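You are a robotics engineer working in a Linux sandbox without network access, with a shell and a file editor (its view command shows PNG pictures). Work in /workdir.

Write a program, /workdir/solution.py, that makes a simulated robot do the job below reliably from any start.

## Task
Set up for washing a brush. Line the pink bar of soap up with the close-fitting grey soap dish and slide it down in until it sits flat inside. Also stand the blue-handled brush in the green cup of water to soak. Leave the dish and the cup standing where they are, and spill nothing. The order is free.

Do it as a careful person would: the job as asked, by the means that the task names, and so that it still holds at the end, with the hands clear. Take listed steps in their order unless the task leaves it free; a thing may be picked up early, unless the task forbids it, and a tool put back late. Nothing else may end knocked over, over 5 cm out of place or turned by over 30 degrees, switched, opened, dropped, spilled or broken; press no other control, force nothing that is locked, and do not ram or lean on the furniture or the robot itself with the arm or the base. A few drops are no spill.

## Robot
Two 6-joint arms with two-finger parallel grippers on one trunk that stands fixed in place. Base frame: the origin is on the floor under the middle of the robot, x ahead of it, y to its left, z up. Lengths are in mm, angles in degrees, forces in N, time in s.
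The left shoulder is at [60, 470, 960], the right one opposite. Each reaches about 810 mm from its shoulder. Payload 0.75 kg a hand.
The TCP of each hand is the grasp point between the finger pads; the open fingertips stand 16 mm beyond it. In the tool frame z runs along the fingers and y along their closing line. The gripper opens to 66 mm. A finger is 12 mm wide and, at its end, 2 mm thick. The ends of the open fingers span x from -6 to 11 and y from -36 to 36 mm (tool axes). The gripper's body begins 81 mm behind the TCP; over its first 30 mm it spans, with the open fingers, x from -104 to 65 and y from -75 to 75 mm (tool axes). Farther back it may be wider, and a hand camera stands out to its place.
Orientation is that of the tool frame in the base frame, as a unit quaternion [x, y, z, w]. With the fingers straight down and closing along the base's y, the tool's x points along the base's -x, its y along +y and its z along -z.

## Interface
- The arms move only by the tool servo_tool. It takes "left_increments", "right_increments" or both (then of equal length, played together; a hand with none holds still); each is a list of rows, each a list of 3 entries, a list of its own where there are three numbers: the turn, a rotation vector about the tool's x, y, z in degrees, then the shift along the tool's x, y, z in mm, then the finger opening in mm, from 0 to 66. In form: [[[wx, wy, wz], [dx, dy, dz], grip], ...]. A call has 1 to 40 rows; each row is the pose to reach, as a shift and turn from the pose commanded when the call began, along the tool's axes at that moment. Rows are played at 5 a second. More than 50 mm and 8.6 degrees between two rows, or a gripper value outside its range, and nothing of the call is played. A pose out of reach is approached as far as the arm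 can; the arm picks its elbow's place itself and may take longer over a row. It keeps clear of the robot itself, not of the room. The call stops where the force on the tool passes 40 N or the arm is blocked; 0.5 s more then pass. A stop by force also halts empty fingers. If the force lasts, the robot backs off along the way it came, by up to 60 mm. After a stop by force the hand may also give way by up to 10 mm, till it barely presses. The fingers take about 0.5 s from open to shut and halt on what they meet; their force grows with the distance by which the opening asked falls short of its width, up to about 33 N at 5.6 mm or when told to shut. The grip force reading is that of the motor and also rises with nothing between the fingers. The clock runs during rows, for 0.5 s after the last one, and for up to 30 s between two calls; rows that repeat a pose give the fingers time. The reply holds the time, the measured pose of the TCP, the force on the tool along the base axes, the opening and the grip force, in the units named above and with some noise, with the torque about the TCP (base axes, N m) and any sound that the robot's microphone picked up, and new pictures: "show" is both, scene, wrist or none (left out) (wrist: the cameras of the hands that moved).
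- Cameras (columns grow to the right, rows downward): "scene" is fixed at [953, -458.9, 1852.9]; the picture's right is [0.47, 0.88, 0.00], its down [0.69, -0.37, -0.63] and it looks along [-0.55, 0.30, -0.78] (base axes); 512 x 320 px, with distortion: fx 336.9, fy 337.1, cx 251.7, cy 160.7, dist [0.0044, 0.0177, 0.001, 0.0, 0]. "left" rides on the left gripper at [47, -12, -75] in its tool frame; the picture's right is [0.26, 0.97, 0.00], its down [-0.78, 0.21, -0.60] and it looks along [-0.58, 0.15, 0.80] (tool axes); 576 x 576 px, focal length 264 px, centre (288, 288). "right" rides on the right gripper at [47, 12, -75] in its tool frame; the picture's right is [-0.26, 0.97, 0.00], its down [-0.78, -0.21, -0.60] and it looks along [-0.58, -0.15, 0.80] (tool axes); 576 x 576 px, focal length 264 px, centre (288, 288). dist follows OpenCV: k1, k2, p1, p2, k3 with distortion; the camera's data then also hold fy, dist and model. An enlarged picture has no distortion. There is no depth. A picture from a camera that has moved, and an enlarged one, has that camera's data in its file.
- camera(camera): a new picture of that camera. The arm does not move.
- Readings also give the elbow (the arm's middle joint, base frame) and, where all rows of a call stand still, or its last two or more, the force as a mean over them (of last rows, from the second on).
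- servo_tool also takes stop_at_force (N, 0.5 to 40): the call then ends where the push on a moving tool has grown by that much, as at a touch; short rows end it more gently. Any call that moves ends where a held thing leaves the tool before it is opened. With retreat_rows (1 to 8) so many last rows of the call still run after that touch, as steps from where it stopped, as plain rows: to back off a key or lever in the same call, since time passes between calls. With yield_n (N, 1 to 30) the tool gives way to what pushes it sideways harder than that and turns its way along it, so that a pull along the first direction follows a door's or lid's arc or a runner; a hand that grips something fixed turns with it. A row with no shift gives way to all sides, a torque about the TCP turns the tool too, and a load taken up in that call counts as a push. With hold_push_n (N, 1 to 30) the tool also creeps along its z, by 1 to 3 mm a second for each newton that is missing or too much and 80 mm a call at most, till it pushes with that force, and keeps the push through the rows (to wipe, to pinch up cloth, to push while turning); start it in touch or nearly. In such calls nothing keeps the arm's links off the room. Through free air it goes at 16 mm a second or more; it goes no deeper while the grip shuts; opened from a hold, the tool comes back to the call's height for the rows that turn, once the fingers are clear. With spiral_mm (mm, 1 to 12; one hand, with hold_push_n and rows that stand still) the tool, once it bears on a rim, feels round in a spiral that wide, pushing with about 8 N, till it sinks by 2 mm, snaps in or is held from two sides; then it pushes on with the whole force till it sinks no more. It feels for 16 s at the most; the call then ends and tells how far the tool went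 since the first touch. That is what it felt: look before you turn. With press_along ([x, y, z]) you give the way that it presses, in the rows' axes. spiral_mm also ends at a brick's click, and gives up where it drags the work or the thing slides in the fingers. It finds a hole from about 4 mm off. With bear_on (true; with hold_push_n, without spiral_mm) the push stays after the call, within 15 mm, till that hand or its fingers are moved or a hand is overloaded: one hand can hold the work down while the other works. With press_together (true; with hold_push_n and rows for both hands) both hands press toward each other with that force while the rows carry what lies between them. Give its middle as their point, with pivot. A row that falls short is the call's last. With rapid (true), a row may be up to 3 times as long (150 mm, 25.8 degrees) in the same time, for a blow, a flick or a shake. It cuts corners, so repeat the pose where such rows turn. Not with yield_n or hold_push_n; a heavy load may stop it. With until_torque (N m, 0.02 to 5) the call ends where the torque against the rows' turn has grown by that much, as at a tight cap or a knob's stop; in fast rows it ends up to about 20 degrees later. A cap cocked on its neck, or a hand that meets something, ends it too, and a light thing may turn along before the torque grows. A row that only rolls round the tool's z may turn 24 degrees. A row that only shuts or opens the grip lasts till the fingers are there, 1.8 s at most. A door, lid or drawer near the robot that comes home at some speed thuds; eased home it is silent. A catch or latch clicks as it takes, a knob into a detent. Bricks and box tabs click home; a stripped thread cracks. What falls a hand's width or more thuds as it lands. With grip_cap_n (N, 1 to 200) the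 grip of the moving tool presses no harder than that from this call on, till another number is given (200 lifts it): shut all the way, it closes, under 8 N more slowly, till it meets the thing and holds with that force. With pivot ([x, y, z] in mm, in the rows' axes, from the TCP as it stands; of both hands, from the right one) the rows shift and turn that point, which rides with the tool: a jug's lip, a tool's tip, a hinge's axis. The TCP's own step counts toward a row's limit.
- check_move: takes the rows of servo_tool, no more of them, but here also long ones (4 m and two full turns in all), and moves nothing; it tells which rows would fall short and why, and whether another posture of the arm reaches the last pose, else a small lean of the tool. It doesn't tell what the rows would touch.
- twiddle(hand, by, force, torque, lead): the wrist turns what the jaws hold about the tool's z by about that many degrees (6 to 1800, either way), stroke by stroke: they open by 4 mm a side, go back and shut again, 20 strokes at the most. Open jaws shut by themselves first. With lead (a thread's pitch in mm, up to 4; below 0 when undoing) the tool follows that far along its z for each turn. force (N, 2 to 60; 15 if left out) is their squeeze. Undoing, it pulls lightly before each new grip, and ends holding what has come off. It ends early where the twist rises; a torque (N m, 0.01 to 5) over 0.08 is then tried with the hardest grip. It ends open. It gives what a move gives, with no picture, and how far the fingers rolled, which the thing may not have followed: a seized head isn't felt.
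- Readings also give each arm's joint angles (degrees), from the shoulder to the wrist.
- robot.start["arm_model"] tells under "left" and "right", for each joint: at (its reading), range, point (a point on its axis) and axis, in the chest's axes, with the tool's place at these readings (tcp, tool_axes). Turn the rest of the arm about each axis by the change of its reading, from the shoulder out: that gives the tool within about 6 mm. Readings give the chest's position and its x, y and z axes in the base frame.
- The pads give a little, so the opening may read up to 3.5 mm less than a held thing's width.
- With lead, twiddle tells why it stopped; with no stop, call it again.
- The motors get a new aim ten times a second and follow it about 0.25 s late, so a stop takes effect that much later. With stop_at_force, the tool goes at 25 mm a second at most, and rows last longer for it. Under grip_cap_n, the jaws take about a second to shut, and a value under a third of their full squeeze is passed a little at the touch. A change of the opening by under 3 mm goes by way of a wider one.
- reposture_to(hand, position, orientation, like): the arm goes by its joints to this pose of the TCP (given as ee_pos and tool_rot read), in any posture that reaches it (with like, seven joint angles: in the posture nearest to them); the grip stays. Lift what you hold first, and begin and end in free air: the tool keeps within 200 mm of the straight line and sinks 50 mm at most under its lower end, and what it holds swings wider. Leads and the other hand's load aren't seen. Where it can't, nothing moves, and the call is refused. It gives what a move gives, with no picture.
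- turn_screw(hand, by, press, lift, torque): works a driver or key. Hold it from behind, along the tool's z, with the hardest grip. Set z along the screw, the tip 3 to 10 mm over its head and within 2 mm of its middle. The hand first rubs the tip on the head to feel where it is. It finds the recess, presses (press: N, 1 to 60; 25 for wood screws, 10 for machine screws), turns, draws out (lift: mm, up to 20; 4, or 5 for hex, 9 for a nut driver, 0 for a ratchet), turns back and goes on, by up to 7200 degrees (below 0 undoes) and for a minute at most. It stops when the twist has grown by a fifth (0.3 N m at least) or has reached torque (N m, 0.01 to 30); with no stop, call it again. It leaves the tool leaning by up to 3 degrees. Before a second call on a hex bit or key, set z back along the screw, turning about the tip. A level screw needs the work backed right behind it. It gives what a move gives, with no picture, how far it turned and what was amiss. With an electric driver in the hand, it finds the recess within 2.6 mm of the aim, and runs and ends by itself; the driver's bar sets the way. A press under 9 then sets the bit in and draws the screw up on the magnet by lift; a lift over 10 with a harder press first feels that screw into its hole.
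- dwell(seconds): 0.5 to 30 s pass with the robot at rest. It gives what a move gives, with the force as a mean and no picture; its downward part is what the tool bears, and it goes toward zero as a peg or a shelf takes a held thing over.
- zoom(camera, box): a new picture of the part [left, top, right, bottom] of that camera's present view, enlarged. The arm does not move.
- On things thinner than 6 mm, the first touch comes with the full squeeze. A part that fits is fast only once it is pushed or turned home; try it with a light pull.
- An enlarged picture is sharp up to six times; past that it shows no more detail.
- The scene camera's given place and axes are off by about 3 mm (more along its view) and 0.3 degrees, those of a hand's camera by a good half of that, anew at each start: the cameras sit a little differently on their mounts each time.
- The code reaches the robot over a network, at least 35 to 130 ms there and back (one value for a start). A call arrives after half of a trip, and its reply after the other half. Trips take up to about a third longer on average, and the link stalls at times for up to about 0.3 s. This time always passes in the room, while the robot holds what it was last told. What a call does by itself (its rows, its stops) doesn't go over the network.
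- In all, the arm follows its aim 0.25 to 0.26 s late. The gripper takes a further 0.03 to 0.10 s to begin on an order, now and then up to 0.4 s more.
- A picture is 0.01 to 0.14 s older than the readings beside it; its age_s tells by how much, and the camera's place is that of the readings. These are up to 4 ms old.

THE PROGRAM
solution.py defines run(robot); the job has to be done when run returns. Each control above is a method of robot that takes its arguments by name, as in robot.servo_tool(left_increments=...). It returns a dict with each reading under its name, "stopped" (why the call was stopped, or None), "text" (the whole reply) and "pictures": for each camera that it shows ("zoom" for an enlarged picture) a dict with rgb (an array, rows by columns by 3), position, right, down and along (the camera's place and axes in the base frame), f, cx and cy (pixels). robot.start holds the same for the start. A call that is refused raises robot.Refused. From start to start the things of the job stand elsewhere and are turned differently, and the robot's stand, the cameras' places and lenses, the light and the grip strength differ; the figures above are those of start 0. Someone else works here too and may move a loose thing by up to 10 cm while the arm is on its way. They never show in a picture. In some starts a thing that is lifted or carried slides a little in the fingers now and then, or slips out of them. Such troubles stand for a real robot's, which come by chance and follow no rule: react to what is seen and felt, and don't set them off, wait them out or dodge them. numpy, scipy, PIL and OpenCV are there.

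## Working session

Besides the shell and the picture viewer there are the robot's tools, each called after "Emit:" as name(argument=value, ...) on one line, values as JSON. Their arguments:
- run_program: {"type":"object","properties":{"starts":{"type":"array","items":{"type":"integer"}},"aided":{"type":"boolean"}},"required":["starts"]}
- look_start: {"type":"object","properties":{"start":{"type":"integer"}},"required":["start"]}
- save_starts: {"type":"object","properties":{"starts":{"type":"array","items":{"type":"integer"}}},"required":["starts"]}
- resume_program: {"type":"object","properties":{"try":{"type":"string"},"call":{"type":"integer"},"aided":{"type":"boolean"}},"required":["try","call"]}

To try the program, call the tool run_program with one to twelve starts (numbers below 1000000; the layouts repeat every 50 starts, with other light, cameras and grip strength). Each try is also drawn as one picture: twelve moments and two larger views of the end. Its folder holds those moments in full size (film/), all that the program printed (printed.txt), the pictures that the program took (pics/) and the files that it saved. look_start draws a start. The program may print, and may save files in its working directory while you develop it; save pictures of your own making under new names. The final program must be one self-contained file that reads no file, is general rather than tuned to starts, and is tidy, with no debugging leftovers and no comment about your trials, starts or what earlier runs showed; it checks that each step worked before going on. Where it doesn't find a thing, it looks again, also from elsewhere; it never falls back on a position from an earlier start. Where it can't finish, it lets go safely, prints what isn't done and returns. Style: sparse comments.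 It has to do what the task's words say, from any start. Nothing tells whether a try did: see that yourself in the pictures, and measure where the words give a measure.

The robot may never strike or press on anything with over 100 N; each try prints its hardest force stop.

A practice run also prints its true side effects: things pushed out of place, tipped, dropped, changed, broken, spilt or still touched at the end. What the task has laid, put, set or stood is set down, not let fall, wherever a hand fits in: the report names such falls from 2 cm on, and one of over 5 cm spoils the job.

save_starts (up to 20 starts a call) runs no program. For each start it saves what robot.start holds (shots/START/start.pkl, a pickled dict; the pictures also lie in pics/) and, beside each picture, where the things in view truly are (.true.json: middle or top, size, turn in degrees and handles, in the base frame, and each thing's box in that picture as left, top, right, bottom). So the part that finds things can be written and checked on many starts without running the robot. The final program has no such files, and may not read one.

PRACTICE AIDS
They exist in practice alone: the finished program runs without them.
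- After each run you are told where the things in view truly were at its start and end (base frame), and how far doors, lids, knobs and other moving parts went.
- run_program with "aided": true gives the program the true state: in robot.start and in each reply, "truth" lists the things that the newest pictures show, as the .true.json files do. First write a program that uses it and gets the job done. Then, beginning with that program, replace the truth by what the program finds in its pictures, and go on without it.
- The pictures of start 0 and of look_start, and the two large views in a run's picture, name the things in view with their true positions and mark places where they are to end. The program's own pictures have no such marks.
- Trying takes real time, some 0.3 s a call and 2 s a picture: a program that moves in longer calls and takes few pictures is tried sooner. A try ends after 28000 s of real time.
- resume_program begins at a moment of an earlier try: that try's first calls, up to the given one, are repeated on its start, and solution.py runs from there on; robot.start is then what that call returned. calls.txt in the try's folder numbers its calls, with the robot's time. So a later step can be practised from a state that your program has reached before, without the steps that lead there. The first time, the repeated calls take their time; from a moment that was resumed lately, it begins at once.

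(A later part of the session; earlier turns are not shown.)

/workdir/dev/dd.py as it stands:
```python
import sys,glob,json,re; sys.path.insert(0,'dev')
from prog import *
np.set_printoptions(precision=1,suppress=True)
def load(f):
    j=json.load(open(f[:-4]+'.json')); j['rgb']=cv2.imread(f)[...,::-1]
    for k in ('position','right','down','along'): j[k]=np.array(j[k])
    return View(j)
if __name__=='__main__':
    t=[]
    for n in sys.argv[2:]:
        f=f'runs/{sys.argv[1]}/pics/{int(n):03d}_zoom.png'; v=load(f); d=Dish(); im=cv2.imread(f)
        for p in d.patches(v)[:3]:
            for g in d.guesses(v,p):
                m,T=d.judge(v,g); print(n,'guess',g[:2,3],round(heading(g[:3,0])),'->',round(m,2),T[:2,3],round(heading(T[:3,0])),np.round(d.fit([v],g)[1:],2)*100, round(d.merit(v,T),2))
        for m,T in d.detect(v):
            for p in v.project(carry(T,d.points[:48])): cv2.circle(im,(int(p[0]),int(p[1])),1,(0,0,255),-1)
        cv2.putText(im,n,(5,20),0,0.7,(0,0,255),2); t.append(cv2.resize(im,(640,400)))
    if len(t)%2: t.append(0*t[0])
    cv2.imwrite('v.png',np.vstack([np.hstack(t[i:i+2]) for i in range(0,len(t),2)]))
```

```bash
cd /workdir && cat src/b_view.py src/d_map.py; head -70 runs/064_start2074/calls.txt | cut -c1-170; ls runs/064_start2074/pics | head -130 | tr '\n' ' '
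```

```text
# ---------------------------------------------------------------- pictures

def blur(image, sigma):
    return cv2.GaussianBlur(image, (0, 0), sigma)


def sample(image, uv):
    uv = np.clip(uv, -10, 1e4).astype(np.float32)
    if uv.ndim == 2:
        return sample(image, uv[None])[0]
    return cv2.remap(image, uv[..., 0], uv[..., 1], cv2.INTER_LINEAR, borderValue=0)


def morph(mask, operation, size):
    disc = cv2.getStructuringElement(cv2.MORPH_ELLIPSE, (size, size))
    return cv2.morphologyEx(mask.astype(np.uint8), operation, disc)


def peak_offset(before, at, after):
    return np.clip(0.5 * (before - after) / np.minimum(before - 2 * at + after, -1e-9), -1, 1)


class View:
    """A picture with its camera's pose; `hidden` marks the pixels that the hand covers."""

    def __init__(self, picture):
        self.rgb = picture["rgb"].astype(np.float32)
        self.pose = shift(picture["position"])
        axes = np.column_stack([picture["right"], picture["down"], picture["along"]])
        self.pose[:3, :3] = Rotation.from_matrix(axes).as_matrix()
        self.focal = np.array([picture["f"], picture.get("fy", picture["f"])])
        self.centre = np.array([picture["cx"], picture["cy"]]) - 0.5
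        self.dist = picture.get("dist")
        self.size = np.array(self.rgb.shape[1::-1])
        self.hidden = np.zeros(self.rgb.shape[:2], np.uint8)

    def project(self, points):
        d = (points - self.pose[:3, 3]) @ self.pose[:3, :3]
        x, y = np.moveaxis(d[..., :2] / np.maximum(d[..., 2:], 1.0), -1, 0)
        if self.dist is not None:
            k1, k2, p1, p2, k3 = self.dist
            r = np.minimum(x * x + y * y, 2)
            gain = 1 + r * (k1 + r * (k2 + r * k3))
            x, y = (x * gain + 2 * p1 * x * y + p2 * (r + 2 * x * x),
                    y * gain + 2 * p2 * x * y + p1 * (r + 2 * y * y))
        return np.stack([x, y], -1) * self.focal + self.centre

    def on_plane(self, uv, z):
        n = (np.asarray(uv, float) - self.centre) / self.focal
        if self.dist is not None:
            n = cv2.undistortPoints(n.reshape(-1, 1, 2), np.eye(3), np.array(self.dist, float)).reshape(n.shape)
        d = np.concatenate([n, np.ones_like(n[..., :1])], -1) @ self.pose[:3, :3].T
        return self.pose[:3, 3] + d * (z - self.pose[2, 3]) / np.minimum(d[..., 2:], -1e-3)

    def depth(self, points):
        return (points - self.pose[:3, 3]) @ self.pose[:3, 2]

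    def mm_per_pixel(self, points):
        return np.maximum(self.depth(points), 1.0) / self.focal[0]

    def shows(self, uv):
        inside = ((uv > 2) & (uv < self.size - 3)).all(-1)
        return inside & (sample(self.hidden, uv) == 0)

    def fill(self, points):
        mask = np.zeros_like(self.hidden)
        hull = cv2.convexHull(np.clip(self.project(points), -3000, 3000).round().astype(np.int32))
        return cv2.fillConvexPoly(mask, hull, 1)

    def hide(self, points):
        self.hidden |= morph(self.fill(points), cv2.MORPH_DILATE, 7)

    @cached_property
    def tone(self):
        """Red, green and blue as shares of the white table's."""
        pixels = self.rgb.reshape(-1, 3)[::7]
        level = pixels.min(1)
        white = np.median(pixels[level >= 0.8 * np.percentile(level, 97)], 0)
        return cv2.split((blur(self.rgb, 0.8) + 2) / (white + 2))

    def tone_at(self, uv):
        return [sample(channel, uv) for channel in self.tone]

    @cached_property
    def table(self):
        """The pixels within the table's outline."""
        bright = morph(np.minimum.reduce(self.tone) > 0.7, cv2.MORPH_OPEN, 5)
        count, labels, stats, _ = cv2.connectedComponentsWithStats(bright)
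        mask = np.zeros_like(bright)
        if count > 1:
            areas = np.r_[0, stats[1:, cv2.CC_STAT_AREA]]
            points = cv2.findNonZero((areas > 0.1 * areas.max())[labels].astype(np.uint8))
            cv2.fillConvexPoly(mask, cv2.convexHull(points), 1)
        return mask


# ---------------------------------------------------------------- the table as a map

def specks(view, grid):
    """The fine marks on the bare table as seen from straight above, and where they are valid."""
    solid = morph(np.minimum.reduce(view.tone) < 0.55, cv2.MORPH_OPEN, 5)
    solid |= morph(Soap.colour(*view.tone), cv2.MORPH_OPEN, 21)
    solid = morph(solid, cv2.MORPH_CLOSE, 15) | view.hidden | (1 - view.table)
    uv = view.project(grid)
    du, dv = np.gradient(uv, axis=0), np.gradient(uv, axis=1)
    area = np.abs(du[..., 0] * dv[..., 1] - du[..., 1] * dv[..., 0])
    sharp = area > 0.4 * np.maximum(norm(du, axis=-1), norm(dv, axis=-1))
    valid = (sharp & (sample(1 - morph(solid, cv2.MORPH_DILATE, 9), uv) > 0)).astype(np.float32)
    image = sample(np.log(blur(view.rgb, 0.6) + 8), uv) * valid[..., None]
    fine, wide = (blur(image, sigma) / (blur(valid, sigma)[..., None] + 1e-4) for sigma in (1, 5))
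    marks = (fine - wide) * valid[..., None]
    return np.tanh((2 * marks - marks.mean(2, keepdims=True)) / 0.06), valid


class TableMap:
    """The table's marks at 1 mm a pixel."""
    CORNER, SIZE, WINDOW = np.array([130, -720]), np.array([800, 1440]), 560
    LEEWAY = np.array([4, 4, 4, 10, 10, 8.0])

    def __init__(self):
        cells = np.moveaxis(np.indices(self.SIZE), 0, -1) + self.CORNER
        self.grid = np.dstack([cells, np.full(self.SIZE, TABLE)])
        self.total = np.zeros(self.grid.shape, np.float32)
        self.weight = np.zeros(self.SIZE, np.float32)

    def window(self, middle):
        i, j = np.clip(middle[:2] - self.CORNER - self.WINDOW / 2, 0, self.SIZE - self.WINDOW).astype(int)
        return np.s_[i:i + self.WINDOW, j:j + self.WINDOW]

    def add(self, view):
        window = self.window(view.on_plane(view.size / 2, TABLE))
        marks, valid = specks(view, self.grid[window])
        weight = valid * blur(valid, 3) ** 4
        self.total[window] += marks * weight[..., None]
        self.weight[window] += weight

    def room(self, points):
        """How far the points lie inside the bare part of the table."""
        depth = cv2.distanceTransform(morph(self.weight > 0, cv2.MORPH_CLOSE, 11), cv2.DIST_L2, 3)
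        return sample(depth, (points[..., :2] - self.CORNER)[..., ::-1])

    def matches(self, view, window, search, half, least):
        """Pixels of the view, the map's points that look like them, and the likeness."""
        grid = self.grid[window]
        marks, valid = specks(view, grid)
        valid = morph(valid, cv2.MORPH_ERODE, 7)
        corners = cv2.cornerMinEigenVal(marks.mean(2) + (marks[..., 0] - marks[..., 2]) / 2, 9, 3) * valid
        peaks = np.argwhere((corners == cv2.dilate(corners, np.ones((17, 17)))) & (corners > 2e-3))
        pad, side = search + half, 2 * half + 1
        border = (pad, pad), (pad, pad), (0, 0)
        marks = np.pad(marks * valid[..., None], border)
        known = np.pad(self.total[window] / (self.weight[window][..., None] + 1e-6), border)
        energy = cv2.boxFilter((known * known).sum(2), -1, (side, side), normalize=False)[half:, half:]
        found = []
        for i, j in peaks[np.argsort(-corners[tuple(peaks.T)])][:120]:
            patch = marks[i + search:i + search + side, j + search:j + search + side]
            score = cv2.matchTemplate(known[i:i + 2 * pad + 1, j:j + 2 * pad + 1], patch, cv2.TM_CCORR)
            score /= np.sqrt((energy[i:i + 2 * search + 1, j:j + 2 * search + 1] + 2) * (patch * patch).sum())
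            u, v = np.unravel_index(score.argmax(), score.shape)
            if score[u, v] > least and min(u, v) > 0 and max(u, v) < 2 * search:
                moved = [u + peak_offset(*score[u - 1:u + 2, v]), v + peak_offset(*score[u, v - 1:v + 2])]
                found.append([*view.project(grid[i, j]), *(grid[i, j, :2] + moved - search), score[u, v]])
        found = np.reshape(found, (-1, 5))
        return found[:, :2], found[:, 2:4], found[:, 4]

    def locate(self, view, tool, mount):
        """The tool's true pose and its doubt, from the picture of its camera; None if that doesn't tell."""
        ahead = view.on_plane(view.size * [0.5, 0.3], TABLE) - view.pose[:3, 3]
        window = self.window(view.pose[:3, 3] + ahead * min(1, 250 / norm(ahead[:2])))

        def misses(x):
            view.pose = nudge(tool, x) @ mount
            return (view.on_plane(pixels, TABLE)[:, :2] - points).ravel() * 2

        pixels, points, likeness = self.matches(view, window, 50, 20, 0.3)
        if len(pixels) < 4:
            return None
        r = misses(np.zeros(6)).reshape(-1, 2) / 3
        J = np.stack([misses(step).reshape(-1, 2) / 3 - r for step in np.eye(6)], -1) * self.LEEWAY
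        trios = np.random.default_rng(0).integers(len(r), size=(1500, 3))
        A, b = J[trios].reshape(-1, 6, 6), r[trios].reshape(-1, 6, 1)
        At = np.swapaxes(A, 1, 2)
        y = -np.linalg.solve(At @ A + np.eye(6), At @ b)[..., 0]
        left = norm(r + np.einsum("nij,kj->kni", J, y), axis=-1)
        best = (np.exp(-(left / 2.3) ** 2) @ likeness - 0.05 * (y * y).sum(1)).argmax()
        pixels, points = pixels[left[best] < 3.3], points[left[best] < 3.3]
        x = robust_fit(misses, self.LEEWAY, y[best] * self.LEEWAY, scale=4)[0]
        for search, half in ((6, 12), (3, 9)):
            view.pose = nudge(tool, x) @ mount
            pixels, points, _ = self.matches(view, window, search, half, 0.55)
            if len(pixels) < 6:
                return None
            x, doubt = robust_fit(misses, self.LEEWAY, x)
        agreeing = (norm(misses(x).reshape(-1, 2), axis=1) < 2).sum()
        if agreeing < 8 or doubt[3:].max() > 2:
            return None
        return nudge(tool, x), doubt * agreeing / (agreeing - 6)


1 2.0 s reposture_to
2 3.8 s reposture_to
3 4.0 s zoom
4 4.1 s zoom
5 4.2 s zoom
6 4.3 s zoom
7 4.5 s zoom
8 4.6 s zoom
9 4.7 s zoom
10 4.8 s zoom
11 4.9 s zoom
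12 5.1 s zoom
13 6.0 s camera
14 6.6 s camera
15 7.3 s zoom
16 8.2 s zoom
17 8.4 s zoom
18 9.2 s zoom
19 9.4 s zoom
20 9.6 s zoom
21 13.2 s servo_tool
22 13.3 s camera
23 14.0 s zoom
24 16.3 s servo_tool
25 17.7 s servo_tool
26 17.8 s camera
27 18.5 s zoom
28 21.0 s servo_tool
29 22.4 s servo_tool
30 22.5 s camera
31 23.1 s zoom
32 25.0 s servo_tool
33 27.2 s servo_tool
34 27.3 s camera
35 27.9 s zoom
36 28.1 s zoom
37 33.1 s servo_tool
38 33.2 s camera
39 33.7 s zoom
40 33.9 s zoom
41 34.0 s camera
42 34.5 s zoom
43 34.7 s zoom
44 36.1 s servo_tool
45 36.2 s camera
46 36.7 s zoom
47 36.9 s zoom
48 37.0 s camera
49 37.5 s zoom
50 37.6 s zoom
51 39.1 s servo_tool
52 39.2 s camera
53 39.7 s zoom
54 44.3 s servo_tool
55 48.5 s servo_tool
56 48.6 s camera
57 49.2 s zoom
58 51.5 s servo_tool
59 52.9 s servo_tool
60 54.3 s servo_tool
61 54.4 s camera
62 55.0 s zoom
63 57.7 s servo_tool
64 59.3 s servo_tool
65 61.1 s servo_tool
66 63.6 s servo_tool
67 63.7 s camera
68 69.3 s servo_tool
69 70.1 s reposture_to
70 71.9 s servo_tool
000_left.json 000_left.png 000_right.json 000_right.png 000_scene.json 000_scene.png 003_zoom.json 003_zoom.png 004_zoom.json 004_zoom.png 005_zoom.json 005_zoom.png 006_zoom.json 006_zoom.png 007_zoom.json 007_zoom.png 008_zoom.json 008_zoom.png 009_zoom.json 009_zoom.png 010_zoom.json 010_zoom.png 011_zoom.json 011_zoom.png 012_zoom.json 012_zoom.png 014_left.json 014_left.png 015_right.json 015_right.png 016_zoom.json 016_zoom.png 017_zoom.json 017_zoom.png 018_zoom.json 018_zoom.png 019_zoom.json 019_zoom.png 020_zoom.json 020_zoom.png 021_zoom.json 021_zoom.png 024_right.json 024_right.png 025_zoom.json 025_zoom.png 028_right.json 028_right.png 029_zoom.json 029_zoom.png 033_right.json 033_right.png 034_zoom.json 034_zoom.png 038_right.json 038_right.png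 039_zoom.json 039_zoom.png 040_zoom.json 040_zoom.png 043_right.json 043_right.png 044_zoom.json 044_zoom.png 045_zoom.json 045_zoom.png 046_right.json 046_right.png 047_zoom.json 047_zoom.png 048_zoom.json 048_zoom.png 050_right.json 050_right.png 051_zoom.json 051_zoom.png 052_zoom.json 052_zoom.png 053_right.json 053_right.png 054_zoom.json 054_zoom.png 055_zoom.json 055_zoom.png 058_right.json 058_right.png 059_zoom.json 059_zoom.png 063_right.json 063_right.png 064_zoom.json 064_zoom.png 069_right.json 069_right.png 070_zoom.json 070_zoom.png 077_right.json 077_right.png 082_zoom.json 082_zoom.png 083_zoom.json 083_zoom.png 084_zoom.json 084_zoom.png 085_zoom.json 085_zoom.png 086_zoom.json 086_zoom.png 087_zoom.json 087_zoom.png 090_right.json 090_right.png 091_zoom.json 091_zoom.png 093_right.json 093_right.png 094_zoom.json 094_zoom.png 097_right.json 097_right.png 098_zoom.json 098_zoom.png 100_right.json 100_right.png 101_zoom.json 101_zoom.png 105_right.json 105_right.png 106_zoom.json 106_zoom.png 
```

```bash
cd /workdir && python dev/dd.py 064_start2074 17 18 40 45 48 52; cat build.sh; cat dev/prog.py
```

```text
17 guess [ 178.  -550.5] 0 -> 0.69 [ 176.9 -551.4] 0 [34. 86.] 0.85
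17 guess [ 194.  -534.5] 90 -> 0.74 [ 192.8 -534.2] 90 [ 39. 100.] 0.94
17 guess [ 130.  -514.5] 40 -> 0.62 [ 128.7 -510.3] 45 [ 27. 100.] 0.88
18 guess [ 177.9 -550.5] 0 -> 0.7 [ 176.8 -551.4] 0 [35. 86.] 0.85
18 guess [ 193.9 -534.5] 90 -> 0.74 [ 192.8 -534.2] 90 [ 39. 100.] 0.92
18 guess [ 129.9 -514.5] 40 -> 0.62 [ 128.6 -510.3] 45 [ 27. 100.] 0.88
40 guess [ 177.6 -550.6] 0 -> 0.66 [ 176.4 -551.4] 0 [31. 86.] 0.85
40 guess [ 193.6 -534.6] 90 -> 0.74 [ 192.9 -534.2] 90 [ 39. 100.] 0.98
40 guess [ 117.6 -530.6] 50 -> 0.56 [ 108.6 -530.3] 45 [ 21. 100.] 1.0
#!/bin/sh
cd /workdir
cat src/*.py > dev/prog.py
if [ "$1" = final ]; then cp dev/prog.py solution.py; else cat dev/prog.py dev/wrap.py > solution.py; fi
"""Lay the bar of soap in its dish and stand the blue brush in the cup of water.

Enlarged scene pictures give a map of the paint marks on the table. Matching a hand's
picture to that map tells where the hand truly is; fitting outlines tells where the things are.
Lengths are in mm, angles in degrees, poses are 4 x 4 matrices in the base frame.
"""
from functools import cached_property
from itertools import product

import cv2
import numpy as np
from scipy.spatial.transform import Rotation

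TABLE = 860.0
UP = np.array([0.0, 0.0, 1.0])
PADS = np.array([3, 0, 10, 1.0])  # where the fingers pinch, in the tool's frame
norm, inv = np.linalg.norm, np.linalg.inv


class Setback(Exception):
    """A step did not work and has to be tried afresh."""


# ---------------------------------------------------------------- geometry

def turn(axis, degrees):
    a = np.radians(degrees)
    i, j = {"x": (1, 2), "y": (2, 0), "z": (0, 1)}[axis]
    T = np.broadcast_to(np.eye(4), np.shape(a) + (4, 4)).copy()
    T[..., i, i] = T[..., j, j] = np.cos(a)
    T[..., j, i], T[..., i, j] = np.sin(a), -np.sin(a)
    return T


def shift(*xyz):
    p = np.asarray(xyz[0] if len(xyz) == 1 else xyz, float)
    T = np.broadcast_to(np.eye(4), p.shape[:-1] + (4, 4)).copy()
    T[..., :3, 3] = p
    return T


def raised(T, height):
    return shift(0, 0, height) @ T


def carry(T, points):
    return points @ np.swapaxes(T[..., :3, :3], -1, -2) + T[..., None, :3, 3]


def nudge(T, change):
    """Turn T about its own origin by change[:3] and shift it by change[3:], in base axes."""
    change = np.asarray(change, float)
    turned = Rotation.from_rotvec(change[..., :3].reshape(-1, 3), degrees=True).as_matrix()
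    out = shift(T[..., :3, 3] + change[..., 3:])
    out[..., :3, :3] = turned.reshape(change.shape[:-1] + (3, 3)) @ T[..., :3, :3]
    return out


def change_between(A, B):
    turned = Rotation.from_matrix(B[:3, :3] @ A[:3, :3].T).as_rotvec(degrees=True)
    return np.r_[turned, B[:3, 3] - A[:3, 3]]


def angle(a, b):
    cos = (a * b).sum(-1) / (norm(a, axis=-1) * norm(b, axis=-1))
    return np.degrees(np.arccos(np.clip(cos, -1, 1)))


def heading(v):
    return np.degrees(np.arctan2(v[..., 1], v[..., 0]))


def rounded_box(a, b, radius, z):
    t = (np.arange(48) + 0.5) * np.pi / 24
    return np.column_stack([(a - radius) * np.sign(np.cos(t)) + radius * np.cos(t),
                            (b - radius) * np.sign(np.sin(t)) + radius * np.sin(t), 0 * t + z])


def robust_fit(misses, leeway, start=None, scale=1.5):
    """Parameters, zero give or take `leeway`, that make the misses small, and how sure they are."""
    y = np.zeros(len(leeway)) if start is None else start / np.maximum(leeway, 1e-9)
    for _ in range(5):
        x = y * leeway
        r = misses(x)
        J = np.column_stack([(misses(x + step) - r) * 100 * give if give else 0 * r
                             for step, give in zip(np.eye(len(x)) / 100, leeway)])
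        weighted = J.T / (1 + (r / scale) ** 2)
        spread = inv(weighted @ J + np.eye(len(x)))
        y = spread @ weighted @ (J @ y - r)
    return y * leeway, np.sqrt(np.diag(spread)) * leeway


# ---------------------------------------------------------------- pictures

def blur(image, sigma):
    return cv2.GaussianBlur(image, (0, 0), sigma)


def sample(image, uv):
    uv = np.clip(uv, -10, 1e4).astype(np.float32)
    if uv.ndim == 2:
        return sample(image, uv[None])[0]
    return cv2.remap(image, uv[..., 0], uv[..., 1], cv2.INTER_LINEAR, borderValue=0)


def morph(mask, operation, size):
    disc = cv2.getStructuringElement(cv2.MORPH_ELLIPSE, (size, size))
    return cv2.morphologyEx(mask.astype(np.uint8), operation, disc)


def peak_offset(before, at, after):
    return np.clip(0.5 * (before - after) / np.minimum(before - 2 * at + after, -1e-9), -1, 1)


class View:
    """A picture with its camera's pose; `hidden` marks the pixels that the hand covers."""

    def __init__(self, picture):
        self.rgb = picture["rgb"].astype(np.float32)
        self.pose = shift(picture["position"])
        axes = np.column_stack([picture["right"], picture["down"], picture["along"]])
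        self.pose[:3, :3] = Rotation.from_matrix(axes).as_matrix()
        self.focal = np.array([picture["f"], picture.get("fy", picture["f"])])
        self.centre = np.array([picture["cx"], picture["cy"]]) - 0.5
        self.dist = picture.get("dist")
        self.size = np.array(self.rgb.shape[1::-1])
        self.hidden = np.zeros(self.rgb.shape[:2], np.uint8)

    def project(self, points):
        d = (points - self.pose[:3, 3]) @ self.pose[:3, :3]
        x, y = np.moveaxis(d[..., :2] / np.maximum(d[..., 2:], 1.0), -1, 0)
        if self.dist is not None:
            k1, k2, p1, p2, k3 = self.dist
            r = np.minimum(x * x + y * y, 2)
            gain = 1 + r * (k1 + r * (k2 + r * k3))
            x, y = (x * gain + 2 * p1 * x * y + p2 * (r + 2 * x * x),
                    y * gain + 2 * p2 * x * y + p1 * (r + 2 * y * y))
        return np.stack([x, y], -1) * self.focal + self.centre

    def on_plane(self, uv, z):
        n = (np.asarray(uv, float) - self.centre) / self.focal
        if self.dist is not None:
            n = cv2.undistortPoints(n.reshape(-1, 1, 2), np.eye(3), np.array(self.dist, float)).reshape(n.shape)
        d = np.concatenate([n, np.ones_like(n[..., :1])], -1) @ self.pose[:3, :3].T
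        return self.pose[:3, 3] + d * (z - self.pose[2, 3]) / np.minimum(d[..., 2:], -1e-3)

    def depth(self, points):
        return (points - self.pose[:3, 3]) @ self.pose[:3, 2]

    def mm_per_pixel(self, points):
        return np.maximum(self.depth(points), 1.0) / self.focal[0]

    def shows(self, uv):
        inside = ((uv > 2) & (uv < self.size - 3)).all(-1)
        return inside & (sample(self.hidden, uv) == 0)

    def fill(self, points):
        mask = np.zeros_like(self.hidden)
        hull = cv2.convexHull(np.clip(self.project(points), -3000, 3000).round().astype(np.int32))
        return cv2.fillConvexPoly(mask, hull, 1)

    def hide(self, points):
        self.hidden |= morph(self.fill(points), cv2.MORPH_DILATE, 7)

    @cached_property
    def tone(self):
        """Red, green and blue as shares of the white table's."""
        pixels = self.rgb.reshape(-1, 3)[::7]
        level = pixels.min(1)
        white = np.median(pixels[level >= 0.8 * np.percentile(level, 97)], 0)
        return cv2.split((blur(self.rgb, 0.8) + 2) / (white + 2))

    def tone_at(self, uv):
        return [sample(channel, uv) for channel in self.tone]

    @cached_property
    def table(self):
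        """The pixels within the table's outline."""
        bright = morph(np.minimum.reduce(self.tone) > 0.7, cv2.MORPH_OPEN, 5)
        count, labels, stats, _ = cv2.connectedComponentsWithStats(bright)
        mask = np.zeros_like(bright)
        if count > 1:
            areas = np.r_[0, stats[1:, cv2.CC_STAT_AREA]]
            points = cv2.findNonZero((areas > 0.1 * areas.max())[labels].astype(np.uint8))
            cv2.fillConvexPoly(mask, cv2.convexHull(points), 1)
        return mask


# ---------------------------------------------------------------- things

# How far a thing may differ from a guess: turns about, then shifts along, its own axes.
LYING = np.array([0, 0, 60, 60, 60, 0.0])
LOOSE = np.array([12, 12, 60, 60, 60, 10.0])
GRIPPED = np.array([0, 25, 6, 25, 5, 10.0])
REACHES = np.array([28, 16, 10, 6, 3, 2, 1.5])


def outline(view, points, count=100):
    """Evenly spaced points of a convex body's outline, as weights on `points`, with normals."""
    uv = view.project(points)
    a = cv2.convexHull(uv.astype(np.float32), returnPoints=False)[:, 0]
    b = np.roll(a, -1)
    lengths = norm(uv[b] - uv[a], axis=1) + 1e-9
    run = np.r_[0, np.cumsum(lengths)]
    at = (np.arange(count) + 0.5) * run[-1] / count
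    k = np.searchsorted(run, at) - 1
    a, b = a[k], b[k]
    depth = view.mm_per_pixel(points)
    t = (at - run[k]) / lengths[k]
    t = t * depth[a] / (t * depth[a] + (1 - t) * depth[b])
    weights = np.zeros((count, len(points)))
    weights[np.arange(count), a] = 1 - t
    weights[np.arange(count), b] += t
    normals = (uv[b] - uv[a])[:, ::-1] * [1, -1] / lengths[k, None]
    return weights, normals * np.sign(((uv[a] - uv[a].mean(0)) * normals).sum())


def find_edges(image, uv, normals, reach):
    """Where `image` falls most steeply along each normal, and by how much."""
    steps = np.arange(-np.ceil(reach) - 2, np.ceil(reach) + 2.1, 0.5)
    profile = sample(image, uv[:, None] + steps[:, None] * normals[:, None])
    fall, steps = profile[:, :-4] - profile[:, 4:], steps[2:-2]
    k = 1 + (fall * np.exp(-0.4 * (steps / reach) ** 2))[:, 1:-1].argmax(1)
    i = np.arange(len(uv))
    offset = steps[k] + 0.5 * peak_offset(fall[i, k - 1], fall[i, k], fall[i, k + 1])
    return uv + offset[:, None] * normals, fall[i, k]


def best_of(found):
    return max(found, key=lambda item: item[0], default=(0, None))


class Thing:
    """A thing known by its colour and convex outline; `pose` is where it was last seen."""
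    yaws = range(0, 180, 10)
    uncoloured, firm, freedom = 0, 0.65, 1

    def __init__(self, holder=None):
        self.pose = None
        self.holder = holder
        self.tries = self.blocked = 0

    def middle(self, T):
        return T[:3] @ np.r_[np.mean(self.bounds[:2], 0), 1]

    def reliable(self, points):
        return np.ones(len(points), bool)

    def distance(self, points):
        low, high, corner = self.bounds
        beyond = np.abs(carry(inv(self.pose), points) - np.add(low, high) / 2) - np.subtract(high, low) / 2
        side = norm(np.maximum(beyond[..., :2] + corner, 0), axis=-1) - corner
        top = beyond[..., 2]
        return np.hypot(np.maximum(side, 0), np.maximum(top, 0)) + np.minimum(np.maximum(side, top), 0)

    def fit(self, views, guess, leeway=LYING, reach=10):
        """Move `guess` onto edges within `reach`.

        Returns the pose, the share of its visible outline that lies on edges, and the share visible.
        """
        images = [self.contrast(*view.tone) for view in views]
        fits = [self.refine(views, images, guess, leeway * self.freedom, REACHES[REACHES <= most])
                for most in (reach, 3)]
        return max(fits, key=lambda fit: fit[1] * fit[2])

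    def refine(self, views, images, guess, leeway, reaches):
        """The parameters are a change of pose and, for each view, how far its edges bleed outward."""
        def posed(x):
            return guess @ nudge(np.eye(4), x[:6])

        def misses(x):
            T = posed(x)
            return np.concatenate([(((view.project(carry(T, local)) - edge) * normal).sum(1) + bleed) / slack
                                   for (view, local, edge, normal, slack), bleed in zip(found, x[6:])])

        x = np.zeros(6 + len(views))
        for reach in reaches:
            found, visible = [], 0
            for view, image in zip(views, images):
                weights, normals = outline(view, carry(posed(x), self.points))
                local = weights @ self.points
                points = carry(posed(x), local)
                uv, scale = view.project(points), view.mm_per_pixel(points)
                edges, strength = find_edges(image, uv, normals, np.clip(reach / np.median(scale), 2.5, 40))
                seen = view.shows(uv) & self.reliable(local)
                good = seen & view.shows(edges) & (strength > 0.03)
                visible += seen.sum()
                found.append((view, local[good], edges[good], normals[good],
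                              np.maximum(0.6, 0.4 / scale[good]) * max(1, reach / 2.5)))
            if sum(len(item[1]) for item in found) < 12:
                return guess, 0.0, visible / 100
            x = robust_fit(misses, np.r_[leeway / 6, [0.2] * len(views)], x)[0]
        return posed(x), (np.abs(misses(x)) < 2.5).sum() / visible, visible / 100

    def with_roll(self, view, T):
        return T

    def merit(self, view, T):
        """The share of the thing's core that shows its colour."""
        uv = view.project(carry(T, self.core))
        seen = view.shows(uv)
        return (self.colour(*view.tone_at(uv)) & seen).sum(-1) / np.maximum(seen.sum(-1), 8) + self.uncoloured

    def patches(self, view):
        """Patches of the thing's colour and of about its size, as points at its height."""
        on_table = morph(view.table, cv2.MORPH_DILATE, self.overhang) > view.hidden
        mask = morph(morph(self.colour(*view.tone) & on_table, cv2.MORPH_CLOSE, 5), cv2.MORPH_OPEN, self.grain)
        found = []
        for contour in cv2.findContours(mask, cv2.RETR_EXTERNAL, cv2.CHAIN_APPROX_NONE)[0]:
            points = view.on_plane(contour[:, 0], TABLE + self.height)
            area = cv2.contourArea(cv2.convexHull(points[:, :2].astype(np.float32)))
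            x, y, _ = points.mean(0)
            if 0.15 < area / self.area < 5 and 150 < x < 800 and abs(y) < 700:
                found.append((abs(np.log(area / self.area)), points))
        return [points for _, points in sorted(found, key=lambda item: item[0])]

    def guesses(self, view, patch):
        """The poses round a patch at which the outline meets the most contrast."""
        image, middle = self.contrast(*view.tone), (patch.max(0) + patch.min(0)) / 2
        shifts = np.array(list(product(range(-60, 61, 4), range(-60, 61, 4), [self.rest - self.height])))
        found = []
        for yaw in self.yaws:
            T = shift(middle) @ turn("z", yaw)
            weights, normals = outline(view, carry(T, self.points), 40)
            uv = view.project(carry(T, weights @ self.points) + shifts[:, None])
            step = normals * 3 / view.mm_per_pixel(middle)
            fall = np.clip(sample(image, uv - step) - sample(image, uv + step), -0.01, 0.08)
            score = (fall * view.shows(uv - step) * view.shows(uv + step)).sum(1)
            found.append((score.max(), shift(shifts[score.argmax()]) @ T))
        return [T for _, T in sorted(found, key=lambda item: -item[0])[:3]]

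    def judge(self, view, guess):
        """The pose near the guess at which the thing rests on the table, after its merit."""
< truncated lines 347-1157 >
...ing, [], 60)
                direct[usable] = np.minimum(direct[usable], first[usable] + (laying + onward).min(0))
        arm, g = self.easiest(thing, cost)
        return arm, thing.grasps[g]

    def choose_rest(self, arm, thing, onward=True):
        """Where to lay the load, and the strain; one that has turned in the fingers goes down at a slant."""
        rests = self.rests(thing)
        for slant in SLANTS:
            tilted = turn("y", slant)
            poses = rests @ raised(tilted, thing.hull[:, 2].min() - carry(tilted, thing.hull)[:, 2].min())
            cost = self.strain(arm, poses @ arm.grasp, thing, [], 60) + abs(slant) / 2
            if np.isfinite(cost.min()):
                cost += norm(rests[:, :3, 3] - arm.pose[:3, 3], axis=1) / 400
                if onward:
                    cost += self.onward(thing, rests)
                return poses[cost.argmin()], cost.min()
        return None, np.inf

    def beside_cup(self, arm, T):
        """The pose T, shifted toward the hand till a dangling brush would miss the cup."""
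        ring = rounded_box(130, 130, 130, 0) + [*(self.cup.pose - T)[:2, 3], 0]
        poses = shift(ring) @ T
        cost = self.strain(arm, poses, self.brush, [], 0) + norm(poses[:, :3, 3] - arm.pose[:3, 3], axis=1) / 5
        return poses[cost.argmin()] if np.isfinite(cost.min()) else T

    def choose_stroke(self, thing):
        """Tool poses that take shut fingertips behind the thing and push it to where it is nearer and has more room."""
        ways = turn("z", heading(thing.pose[:3, 0]) + thing.pushes)[:, :3, 0]
        ends = shift(PUSH * ways) @ thing.pose
        far = np.min([norm(ends[:, :3, 3] - arm.shoulder, axis=1) for arm in self.arms], 0)
        room = self.room(thing, ends)
        way = ways[(np.maximum(far, 560) / 3 + excess(40 - room, 8) + excess(-room, 2)).argmin()]
        behind = (thing.hull @ thing.pose[:3, :3].T @ way).min()
        run = np.linspace(behind - (32 if self.may_lean(thing) else 9), behind + PUSH, 40)
        points = [*thing.middle(thing.pose)[:2], TABLE + 12] + np.outer(run, way)
        points[:, 2] = TABLE + np.clip(40 - thing.holder.distance(points), 1.5 * thing.rest, 37)
        tools = (turn("z", np.arange(0, 180, 15))[:, None] @ thing.grasps[SPOTS == 0]).reshape(-1, 4, 4)
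        strokes = shift(points) @ tools[:, None]
        cost = [self.strain(arm, strokes[:, [0, -1]], thing, thing.passable, 60).max(1) for arm in self.arms]
        arm, g = self.easiest(thing, cost + excess(angle(tools[:, :3, 2], -UP), 15))
        return arm, strokes[g]

    # ------------------------------------------------------------ moving

    def travel(self, arm, T):
        """Go to the pose T by the lowest way that keeps clear of everything."""
        goal = arm.joints_for(T)
        carried = carry(inv(arm.grasp), arm.load.hull) if arm.load else None
        best, most = None, -np.inf
        for rise, drop in sorted(product((0, 25, 60, 110, 170, 240), (0, 25, 60, 110, 170)), key=sum):
            path = arm.path(goal, rise, drop)
            room = self.clearance(arm, path, arm.gap, self.others(), carried)
            spare = min(room.min() - min(room[0], room[-1], 35), room[20:-20].min() - (20 if arm.load else 35),
                        self.swing_room(arm, path[20:-20]) - 10)
            if spare > most:
                best, most = path, spare
            if spare > -2:
                break
        arm.follow(best)
        arm.settle(goal, 5, 2)

    def back_off(self, arm):
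        """Rise out of the work, opening the fingers if they hold nothing."""
        if arm.load is None and arm.grip == 0:
            arm.set_grip(min(arm.gap + 14, 66))
        lowest = carry(arm.pose @ inv(arm.grasp), arm.load.hull)[:, 2].min() if arm.load else arm.pose[2, 3] - 16
        height = (115 if arm.load is self.brush else 42) + TABLE - lowest
        if height > 5:
            arm.move(raised(arm.pose, height), tries=0)

    def park(self, arm):
        if np.abs(arm.readings - PARKED).max() > 5:
            if arm.pose[2, 3] < 1100 or abs(arm.q[3]) > 30:
                self.travel(arm, arm.frames(PARKED)[2])
            arm.reposture(PARKED)
        if arm.grip != 66:
            arm.set_grip(66)

    def descend(self, arm, sight, stages, within, way=UP):
        """Come down in stages, looking and correcting at each; `sight` tells the pose to reach."""
        goal = sight()
        for height in stages:
            for _ in range(3):
                arm.move(shift(height * way) @ goal)
                goal = sight()
                if norm(arm.miss(shift(height * way) @ goal)[:2]) < within:
                    break
        return goal

    # ------------------------------------------------------------ handling

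    def track(self, thing, views, leeway, firm):
        views = [self.mask_cup(thing, view) for view in views]
        for reach in (10, 28):
            T, support, visible = thing.fit(views, thing.pose, leeway, reach)
            if visible < 0.2:
                return
            if support > firm:
                thing.pose = T
                return
        raise Setback(f"the {thing.name} is not where it was")

    def look_at(self, arm, thing, in_doubt=False):
        wrist, located = self.hand_view(arm)
        views = [wrist, self.zoom(thing.middle(thing.pose))] if located else [wrist]
        if in_doubt and thing is self.brush and thing.merit(wrist, thing.pose) < 0.3:
            T, good = thing.leaning(views)
            thing.pose = T if good else thing.pose
        if self.may_lean(thing):
            self.track(thing, views, LOOSE, 0.5)
            thing.pose = thing.with_roll(wrist, thing.pose)
        else:
            thing.pose = shift(*thing.pose[:2, 3], TABLE + thing.rest) @ turn("z", heading(thing.pose[:3, 0]))
            self.track(thing, views, LYING if located else LOOSE * [0.3, 0.3, 1, 1, 1, 1], thing.firm)
        if max(thing.merit(view, thing.pose) for view in views) < 0.1:
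            raise Setback("it looks different from close by")

    def approach(self, thing):
        arm, grasp = self.choose_grasp(thing)
        self.park(self.arms[arm is self.arms[0]])
        if arm.grip != thing.opening:
            arm.set_grip(thing.opening)
        self.travel(arm, raised(thing.pose @ grasp, 85))
        return arm, grasp

    def pick(self, thing):
        def sight():
            self.look_at(arm, thing)
            return thing.pose @ grasp

        arm, grasp = self.approach(thing)
        if self.may_lean(thing) or thing.tries > 1:
            self.look_at(arm, thing, in_doubt=True)
            arm, grasp = self.approach(thing)
        crowded = self.may_lean(thing)
        goal = self.descend(arm, sight, (thing.rest + 18,), 2.5)
        arm.move(goal, step=8, tries=1)
        goal = sight()
        if arm.miss(goal)[2] < -3 and not crowded:
            arm.move(goal, step=8, tries=0)
        if norm(arm.miss(goal) @ thing.pose[:3, :3] / thing.play) > 1:
            raise Setback("the fingers did not get round it")
        arm.set_grip(0)
        if not thing.widths[0] < arm.gap < thing.widths[1] + (0 if crowded else 5):
            raise Setback("the fingers missed it or caught something else too")
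        arm.load, arm.grasp = thing, inv(thing.pose) @ arm.pose
        arm.move(raised(arm.pose, TABLE + thing.rest + 42 - min(thing.pose[2, 3], TABLE + 40)), tries=0)
        return arm

    def look_at_load(self, arm):
        """Measure how the load sits in the fingers; returns views in which it is masked."""
        thing = arm.load
        wrist, located = self.hand_view(arm)
        guess = arm.pose @ inv(arm.grasp)
        scene = self.zoom(guess[:3, 3] + guess[:3, 0] * (thing is self.brush) * 90, 520)
        views = [wrist] if thing is self.soap else [scene] + [wrist] * located
        T, support, _ = thing.fit(views, guess, GRIPPED, 16)
        if support < 0.6 and thing is self.brush:
            far, far_support, _ = thing.fit(views, thing.slid([scene, wrist], guess, arm.pose), GRIPPED, 16)
            if far_support > max(support + 0.25, 0.65):
                arm.grasp = inv(far) @ arm.pose
                raise Setback("it has moved in the fingers")
        if support > 0.35:
            arm.grasp = inv(thing.with_roll(wrist, T)) @ arm.pose
        thing.pose = arm.pose @ inv(arm.grasp)
        for view in (wrist, scene):
            view.hide(carry(thing.pose, thing.points))
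        return [scene, wrist] if located else views

    def release(self, arm, goal):
        """Fingers that part widely inside the dish can jam in it, so see that the load has stayed behind."""
        thing, held = arm.load, arm.gap
        for parting in thing.partings:
            arm.move(goal, step=5, tries=1)
            thing.pose, arm.load = arm.pose @ inv(arm.grasp), None
            arm.set_grip(held + parting)
            closing = arm.pose[:3, 1]
            away = -arm.pose[:3, 2] if abs(thing.pose[2, 0]) > 0.7 else UP - closing * closing[2]
            arm.move(shift(68 * away) @ arm.pose, tries=0)
            wrist, located = self.hand_view(arm)
            if thing.fit([wrist], arm.pose @ inv(arm.grasp), GRIPPED)[1] < 0.6:
                break
        return [wrist] * located

    def lay_down(self, arm, rest):
        def sight():
            self.look_at_load(arm)
            return rest @ arm.grasp

        if rest is None:
            raise Setback("there is no place to lay it")
        self.travel(arm, raised(rest @ arm.grasp, 42))
        self.release(arm, self.descend(arm, sight, (15,), 8))

    def place(self, arm):
        thing = arm.load
        self.look_at_load(arm)
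        self.confirm(thing.holder, thing.holder.middle(thing.holder.pose))
        cost = self.home_strain(arm, thing, arm.grasp[None])[:, 0]
        if cost.min() > DETOUR:
            rest, other_cost = self.choose_rest(arm, thing)
            if other_cost + DETOUR < cost.min():
                return self.lay_down(arm, rest)
        if np.isinf(cost.min()):
            raise Setback(f"the {thing.holder.name} cannot be reached")

        def sight():
            self.track(thing.holder, self.look_at_load(arm), LYING, thing.holder.firm)
            if thing is self.brush and not thing.clears_rim():
                raise Setback("its tip would miss the cup")
            return thing.homes()[cost.argmin()] @ arm.grasp

        home = thing.homes()[cost.argmin()]
        way = UP - [*home[:2, 0] * thing.slant, 0]
        above = shift(thing.stages[0] * way) @ home @ arm.grasp
        if thing is self.brush:
            self.travel(arm, self.beside_cup(arm, above))
        self.travel(arm, above)
        goal = self.descend(arm, sight, thing.stages[1:], 2 if thing is self.soap else 5, way)
        self.find_in_holder(thing, self.release(arm, goal))

    def tip_flat(self, soap):
        """The bar can come to rest on its rounded edge; a touch on its higher side tips it flat."""
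        cost = np.array([self.strain(arm, soap.touches(), soap, [self.dish], 60) for arm in self.arms])
        arm, g = self.easiest(soap, cost + soap.grasp_strain[SPOTS == 0])

        def sight():
            self.look_at(arm, soap)
            return soap.touches()[g]

        self.travel(arm, raised(soap.touches()[g], 60))
        goal = self.descend(arm, sight, (15,), 2)
        if not soap.is_home():
            arm.set_grip(0)
            arm.move(goal, step=3, tries=1)
            arm.move(raised(arm.pose, 30), step=4, tries=0)

    def rake(self, thing):
        def sight():
            self.hand_view(arm)
            return stroke[0]

        arm, stroke = self.choose_stroke(thing)
        thing.blocked = min(thing.blocked, 1)
        self.travel(arm, raised(stroke[0], 70))
        self.descend(arm, sight, (40,), 4)
        arm.set_grip(0)
        arm.move(stroke[0], step=8)
        arm.follow([arm.joints_for(T) for T in stroke], step=4)

    def attempt(self, thing):
        if thing.pose is None or thing.holder.pose is None:
            thing.tries += 3
            raise Setback(f"it or the {thing.holder.name} is not to be seen")
        if thing is self.soap and thing.tries % 3:
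            if thing.is_inside():
                return self.tip_flat(thing)
            if thing.is_beside(10 if self.taking(thing).min() < CRAMPED else 25):
                return self.rake(thing)
        if thing.blocked > 1 and thing.tries % 3:
            return self.rake(thing)
        if thing is self.brush:
            thing.home_strain = self.hindrance()
        arm = self.pick(thing)
        for _ in range(2):
            try:
                return self.place(arm)
            except Setback as setback:
                if arm.load is None:
                    raise
                print(f"Coming in afresh with the {thing.name}: {setback}.")
                self.back_off(arm)
                if not self.find(thing.holder):
                    raise
        self.place(arm)

    def clear(self, arm):
        """Lay down what the hand holds and take the hand out of the way."""
        for _ in range(4):
            try:
                self.back_off(arm)
                if arm.load:
                    self.lay_down(arm, self.choose_rest(arm, arm.load, onward=False)[0])
                return self.park(arm)
            except Setback as setback:
                print(f"The {arm.name} hand is not clear yet: {setback}.")

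    def survey(self):
        """Find everything; returns the things that are not home yet."""
        views = []
        if not self.map.weight.any():
            views = self.sweep()
            for arm in self.arms:
                self.hand_view(arm)
        for holder in (self.cup, self.dish):
            self.find(holder, views)
        left = []
        for thing in (self.soap, self.brush):
            if thing.holder.pose is None or not self.find_in_holder(thing):
                self.find(thing, views)
                left.append(thing)
            elif not thing.is_home():
                left.append(thing)
        return left

    def work(self):
        left = [self.soap, self.brush]
        for _ in range(3 * TRIES):
            for arm in self.arms:
                self.clear(arm)
            try:
                left = self.survey()
                thing = min(left, key=lambda thing: (thing.tries // 8, thing.blocked), default=None)
                if thing is None or thing.tries >= TRIES or any(arm.load for arm in self.arms):
                    break
                thing.tries += 1
                print(f"Working on the {thing.name}.")
                self.attempt(thing)
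            except Setback as setback:
                print(f"Setback: {setback}.")
        return left


def run(robot):
    left = Job(robot).work()
    for thing in left:
        print(f"Not done: the {thing.name} is not in the {thing.holder.name}.")
    if not left:
        print("Done: the soap lies in the dish and the brush stands in the cup.")
```

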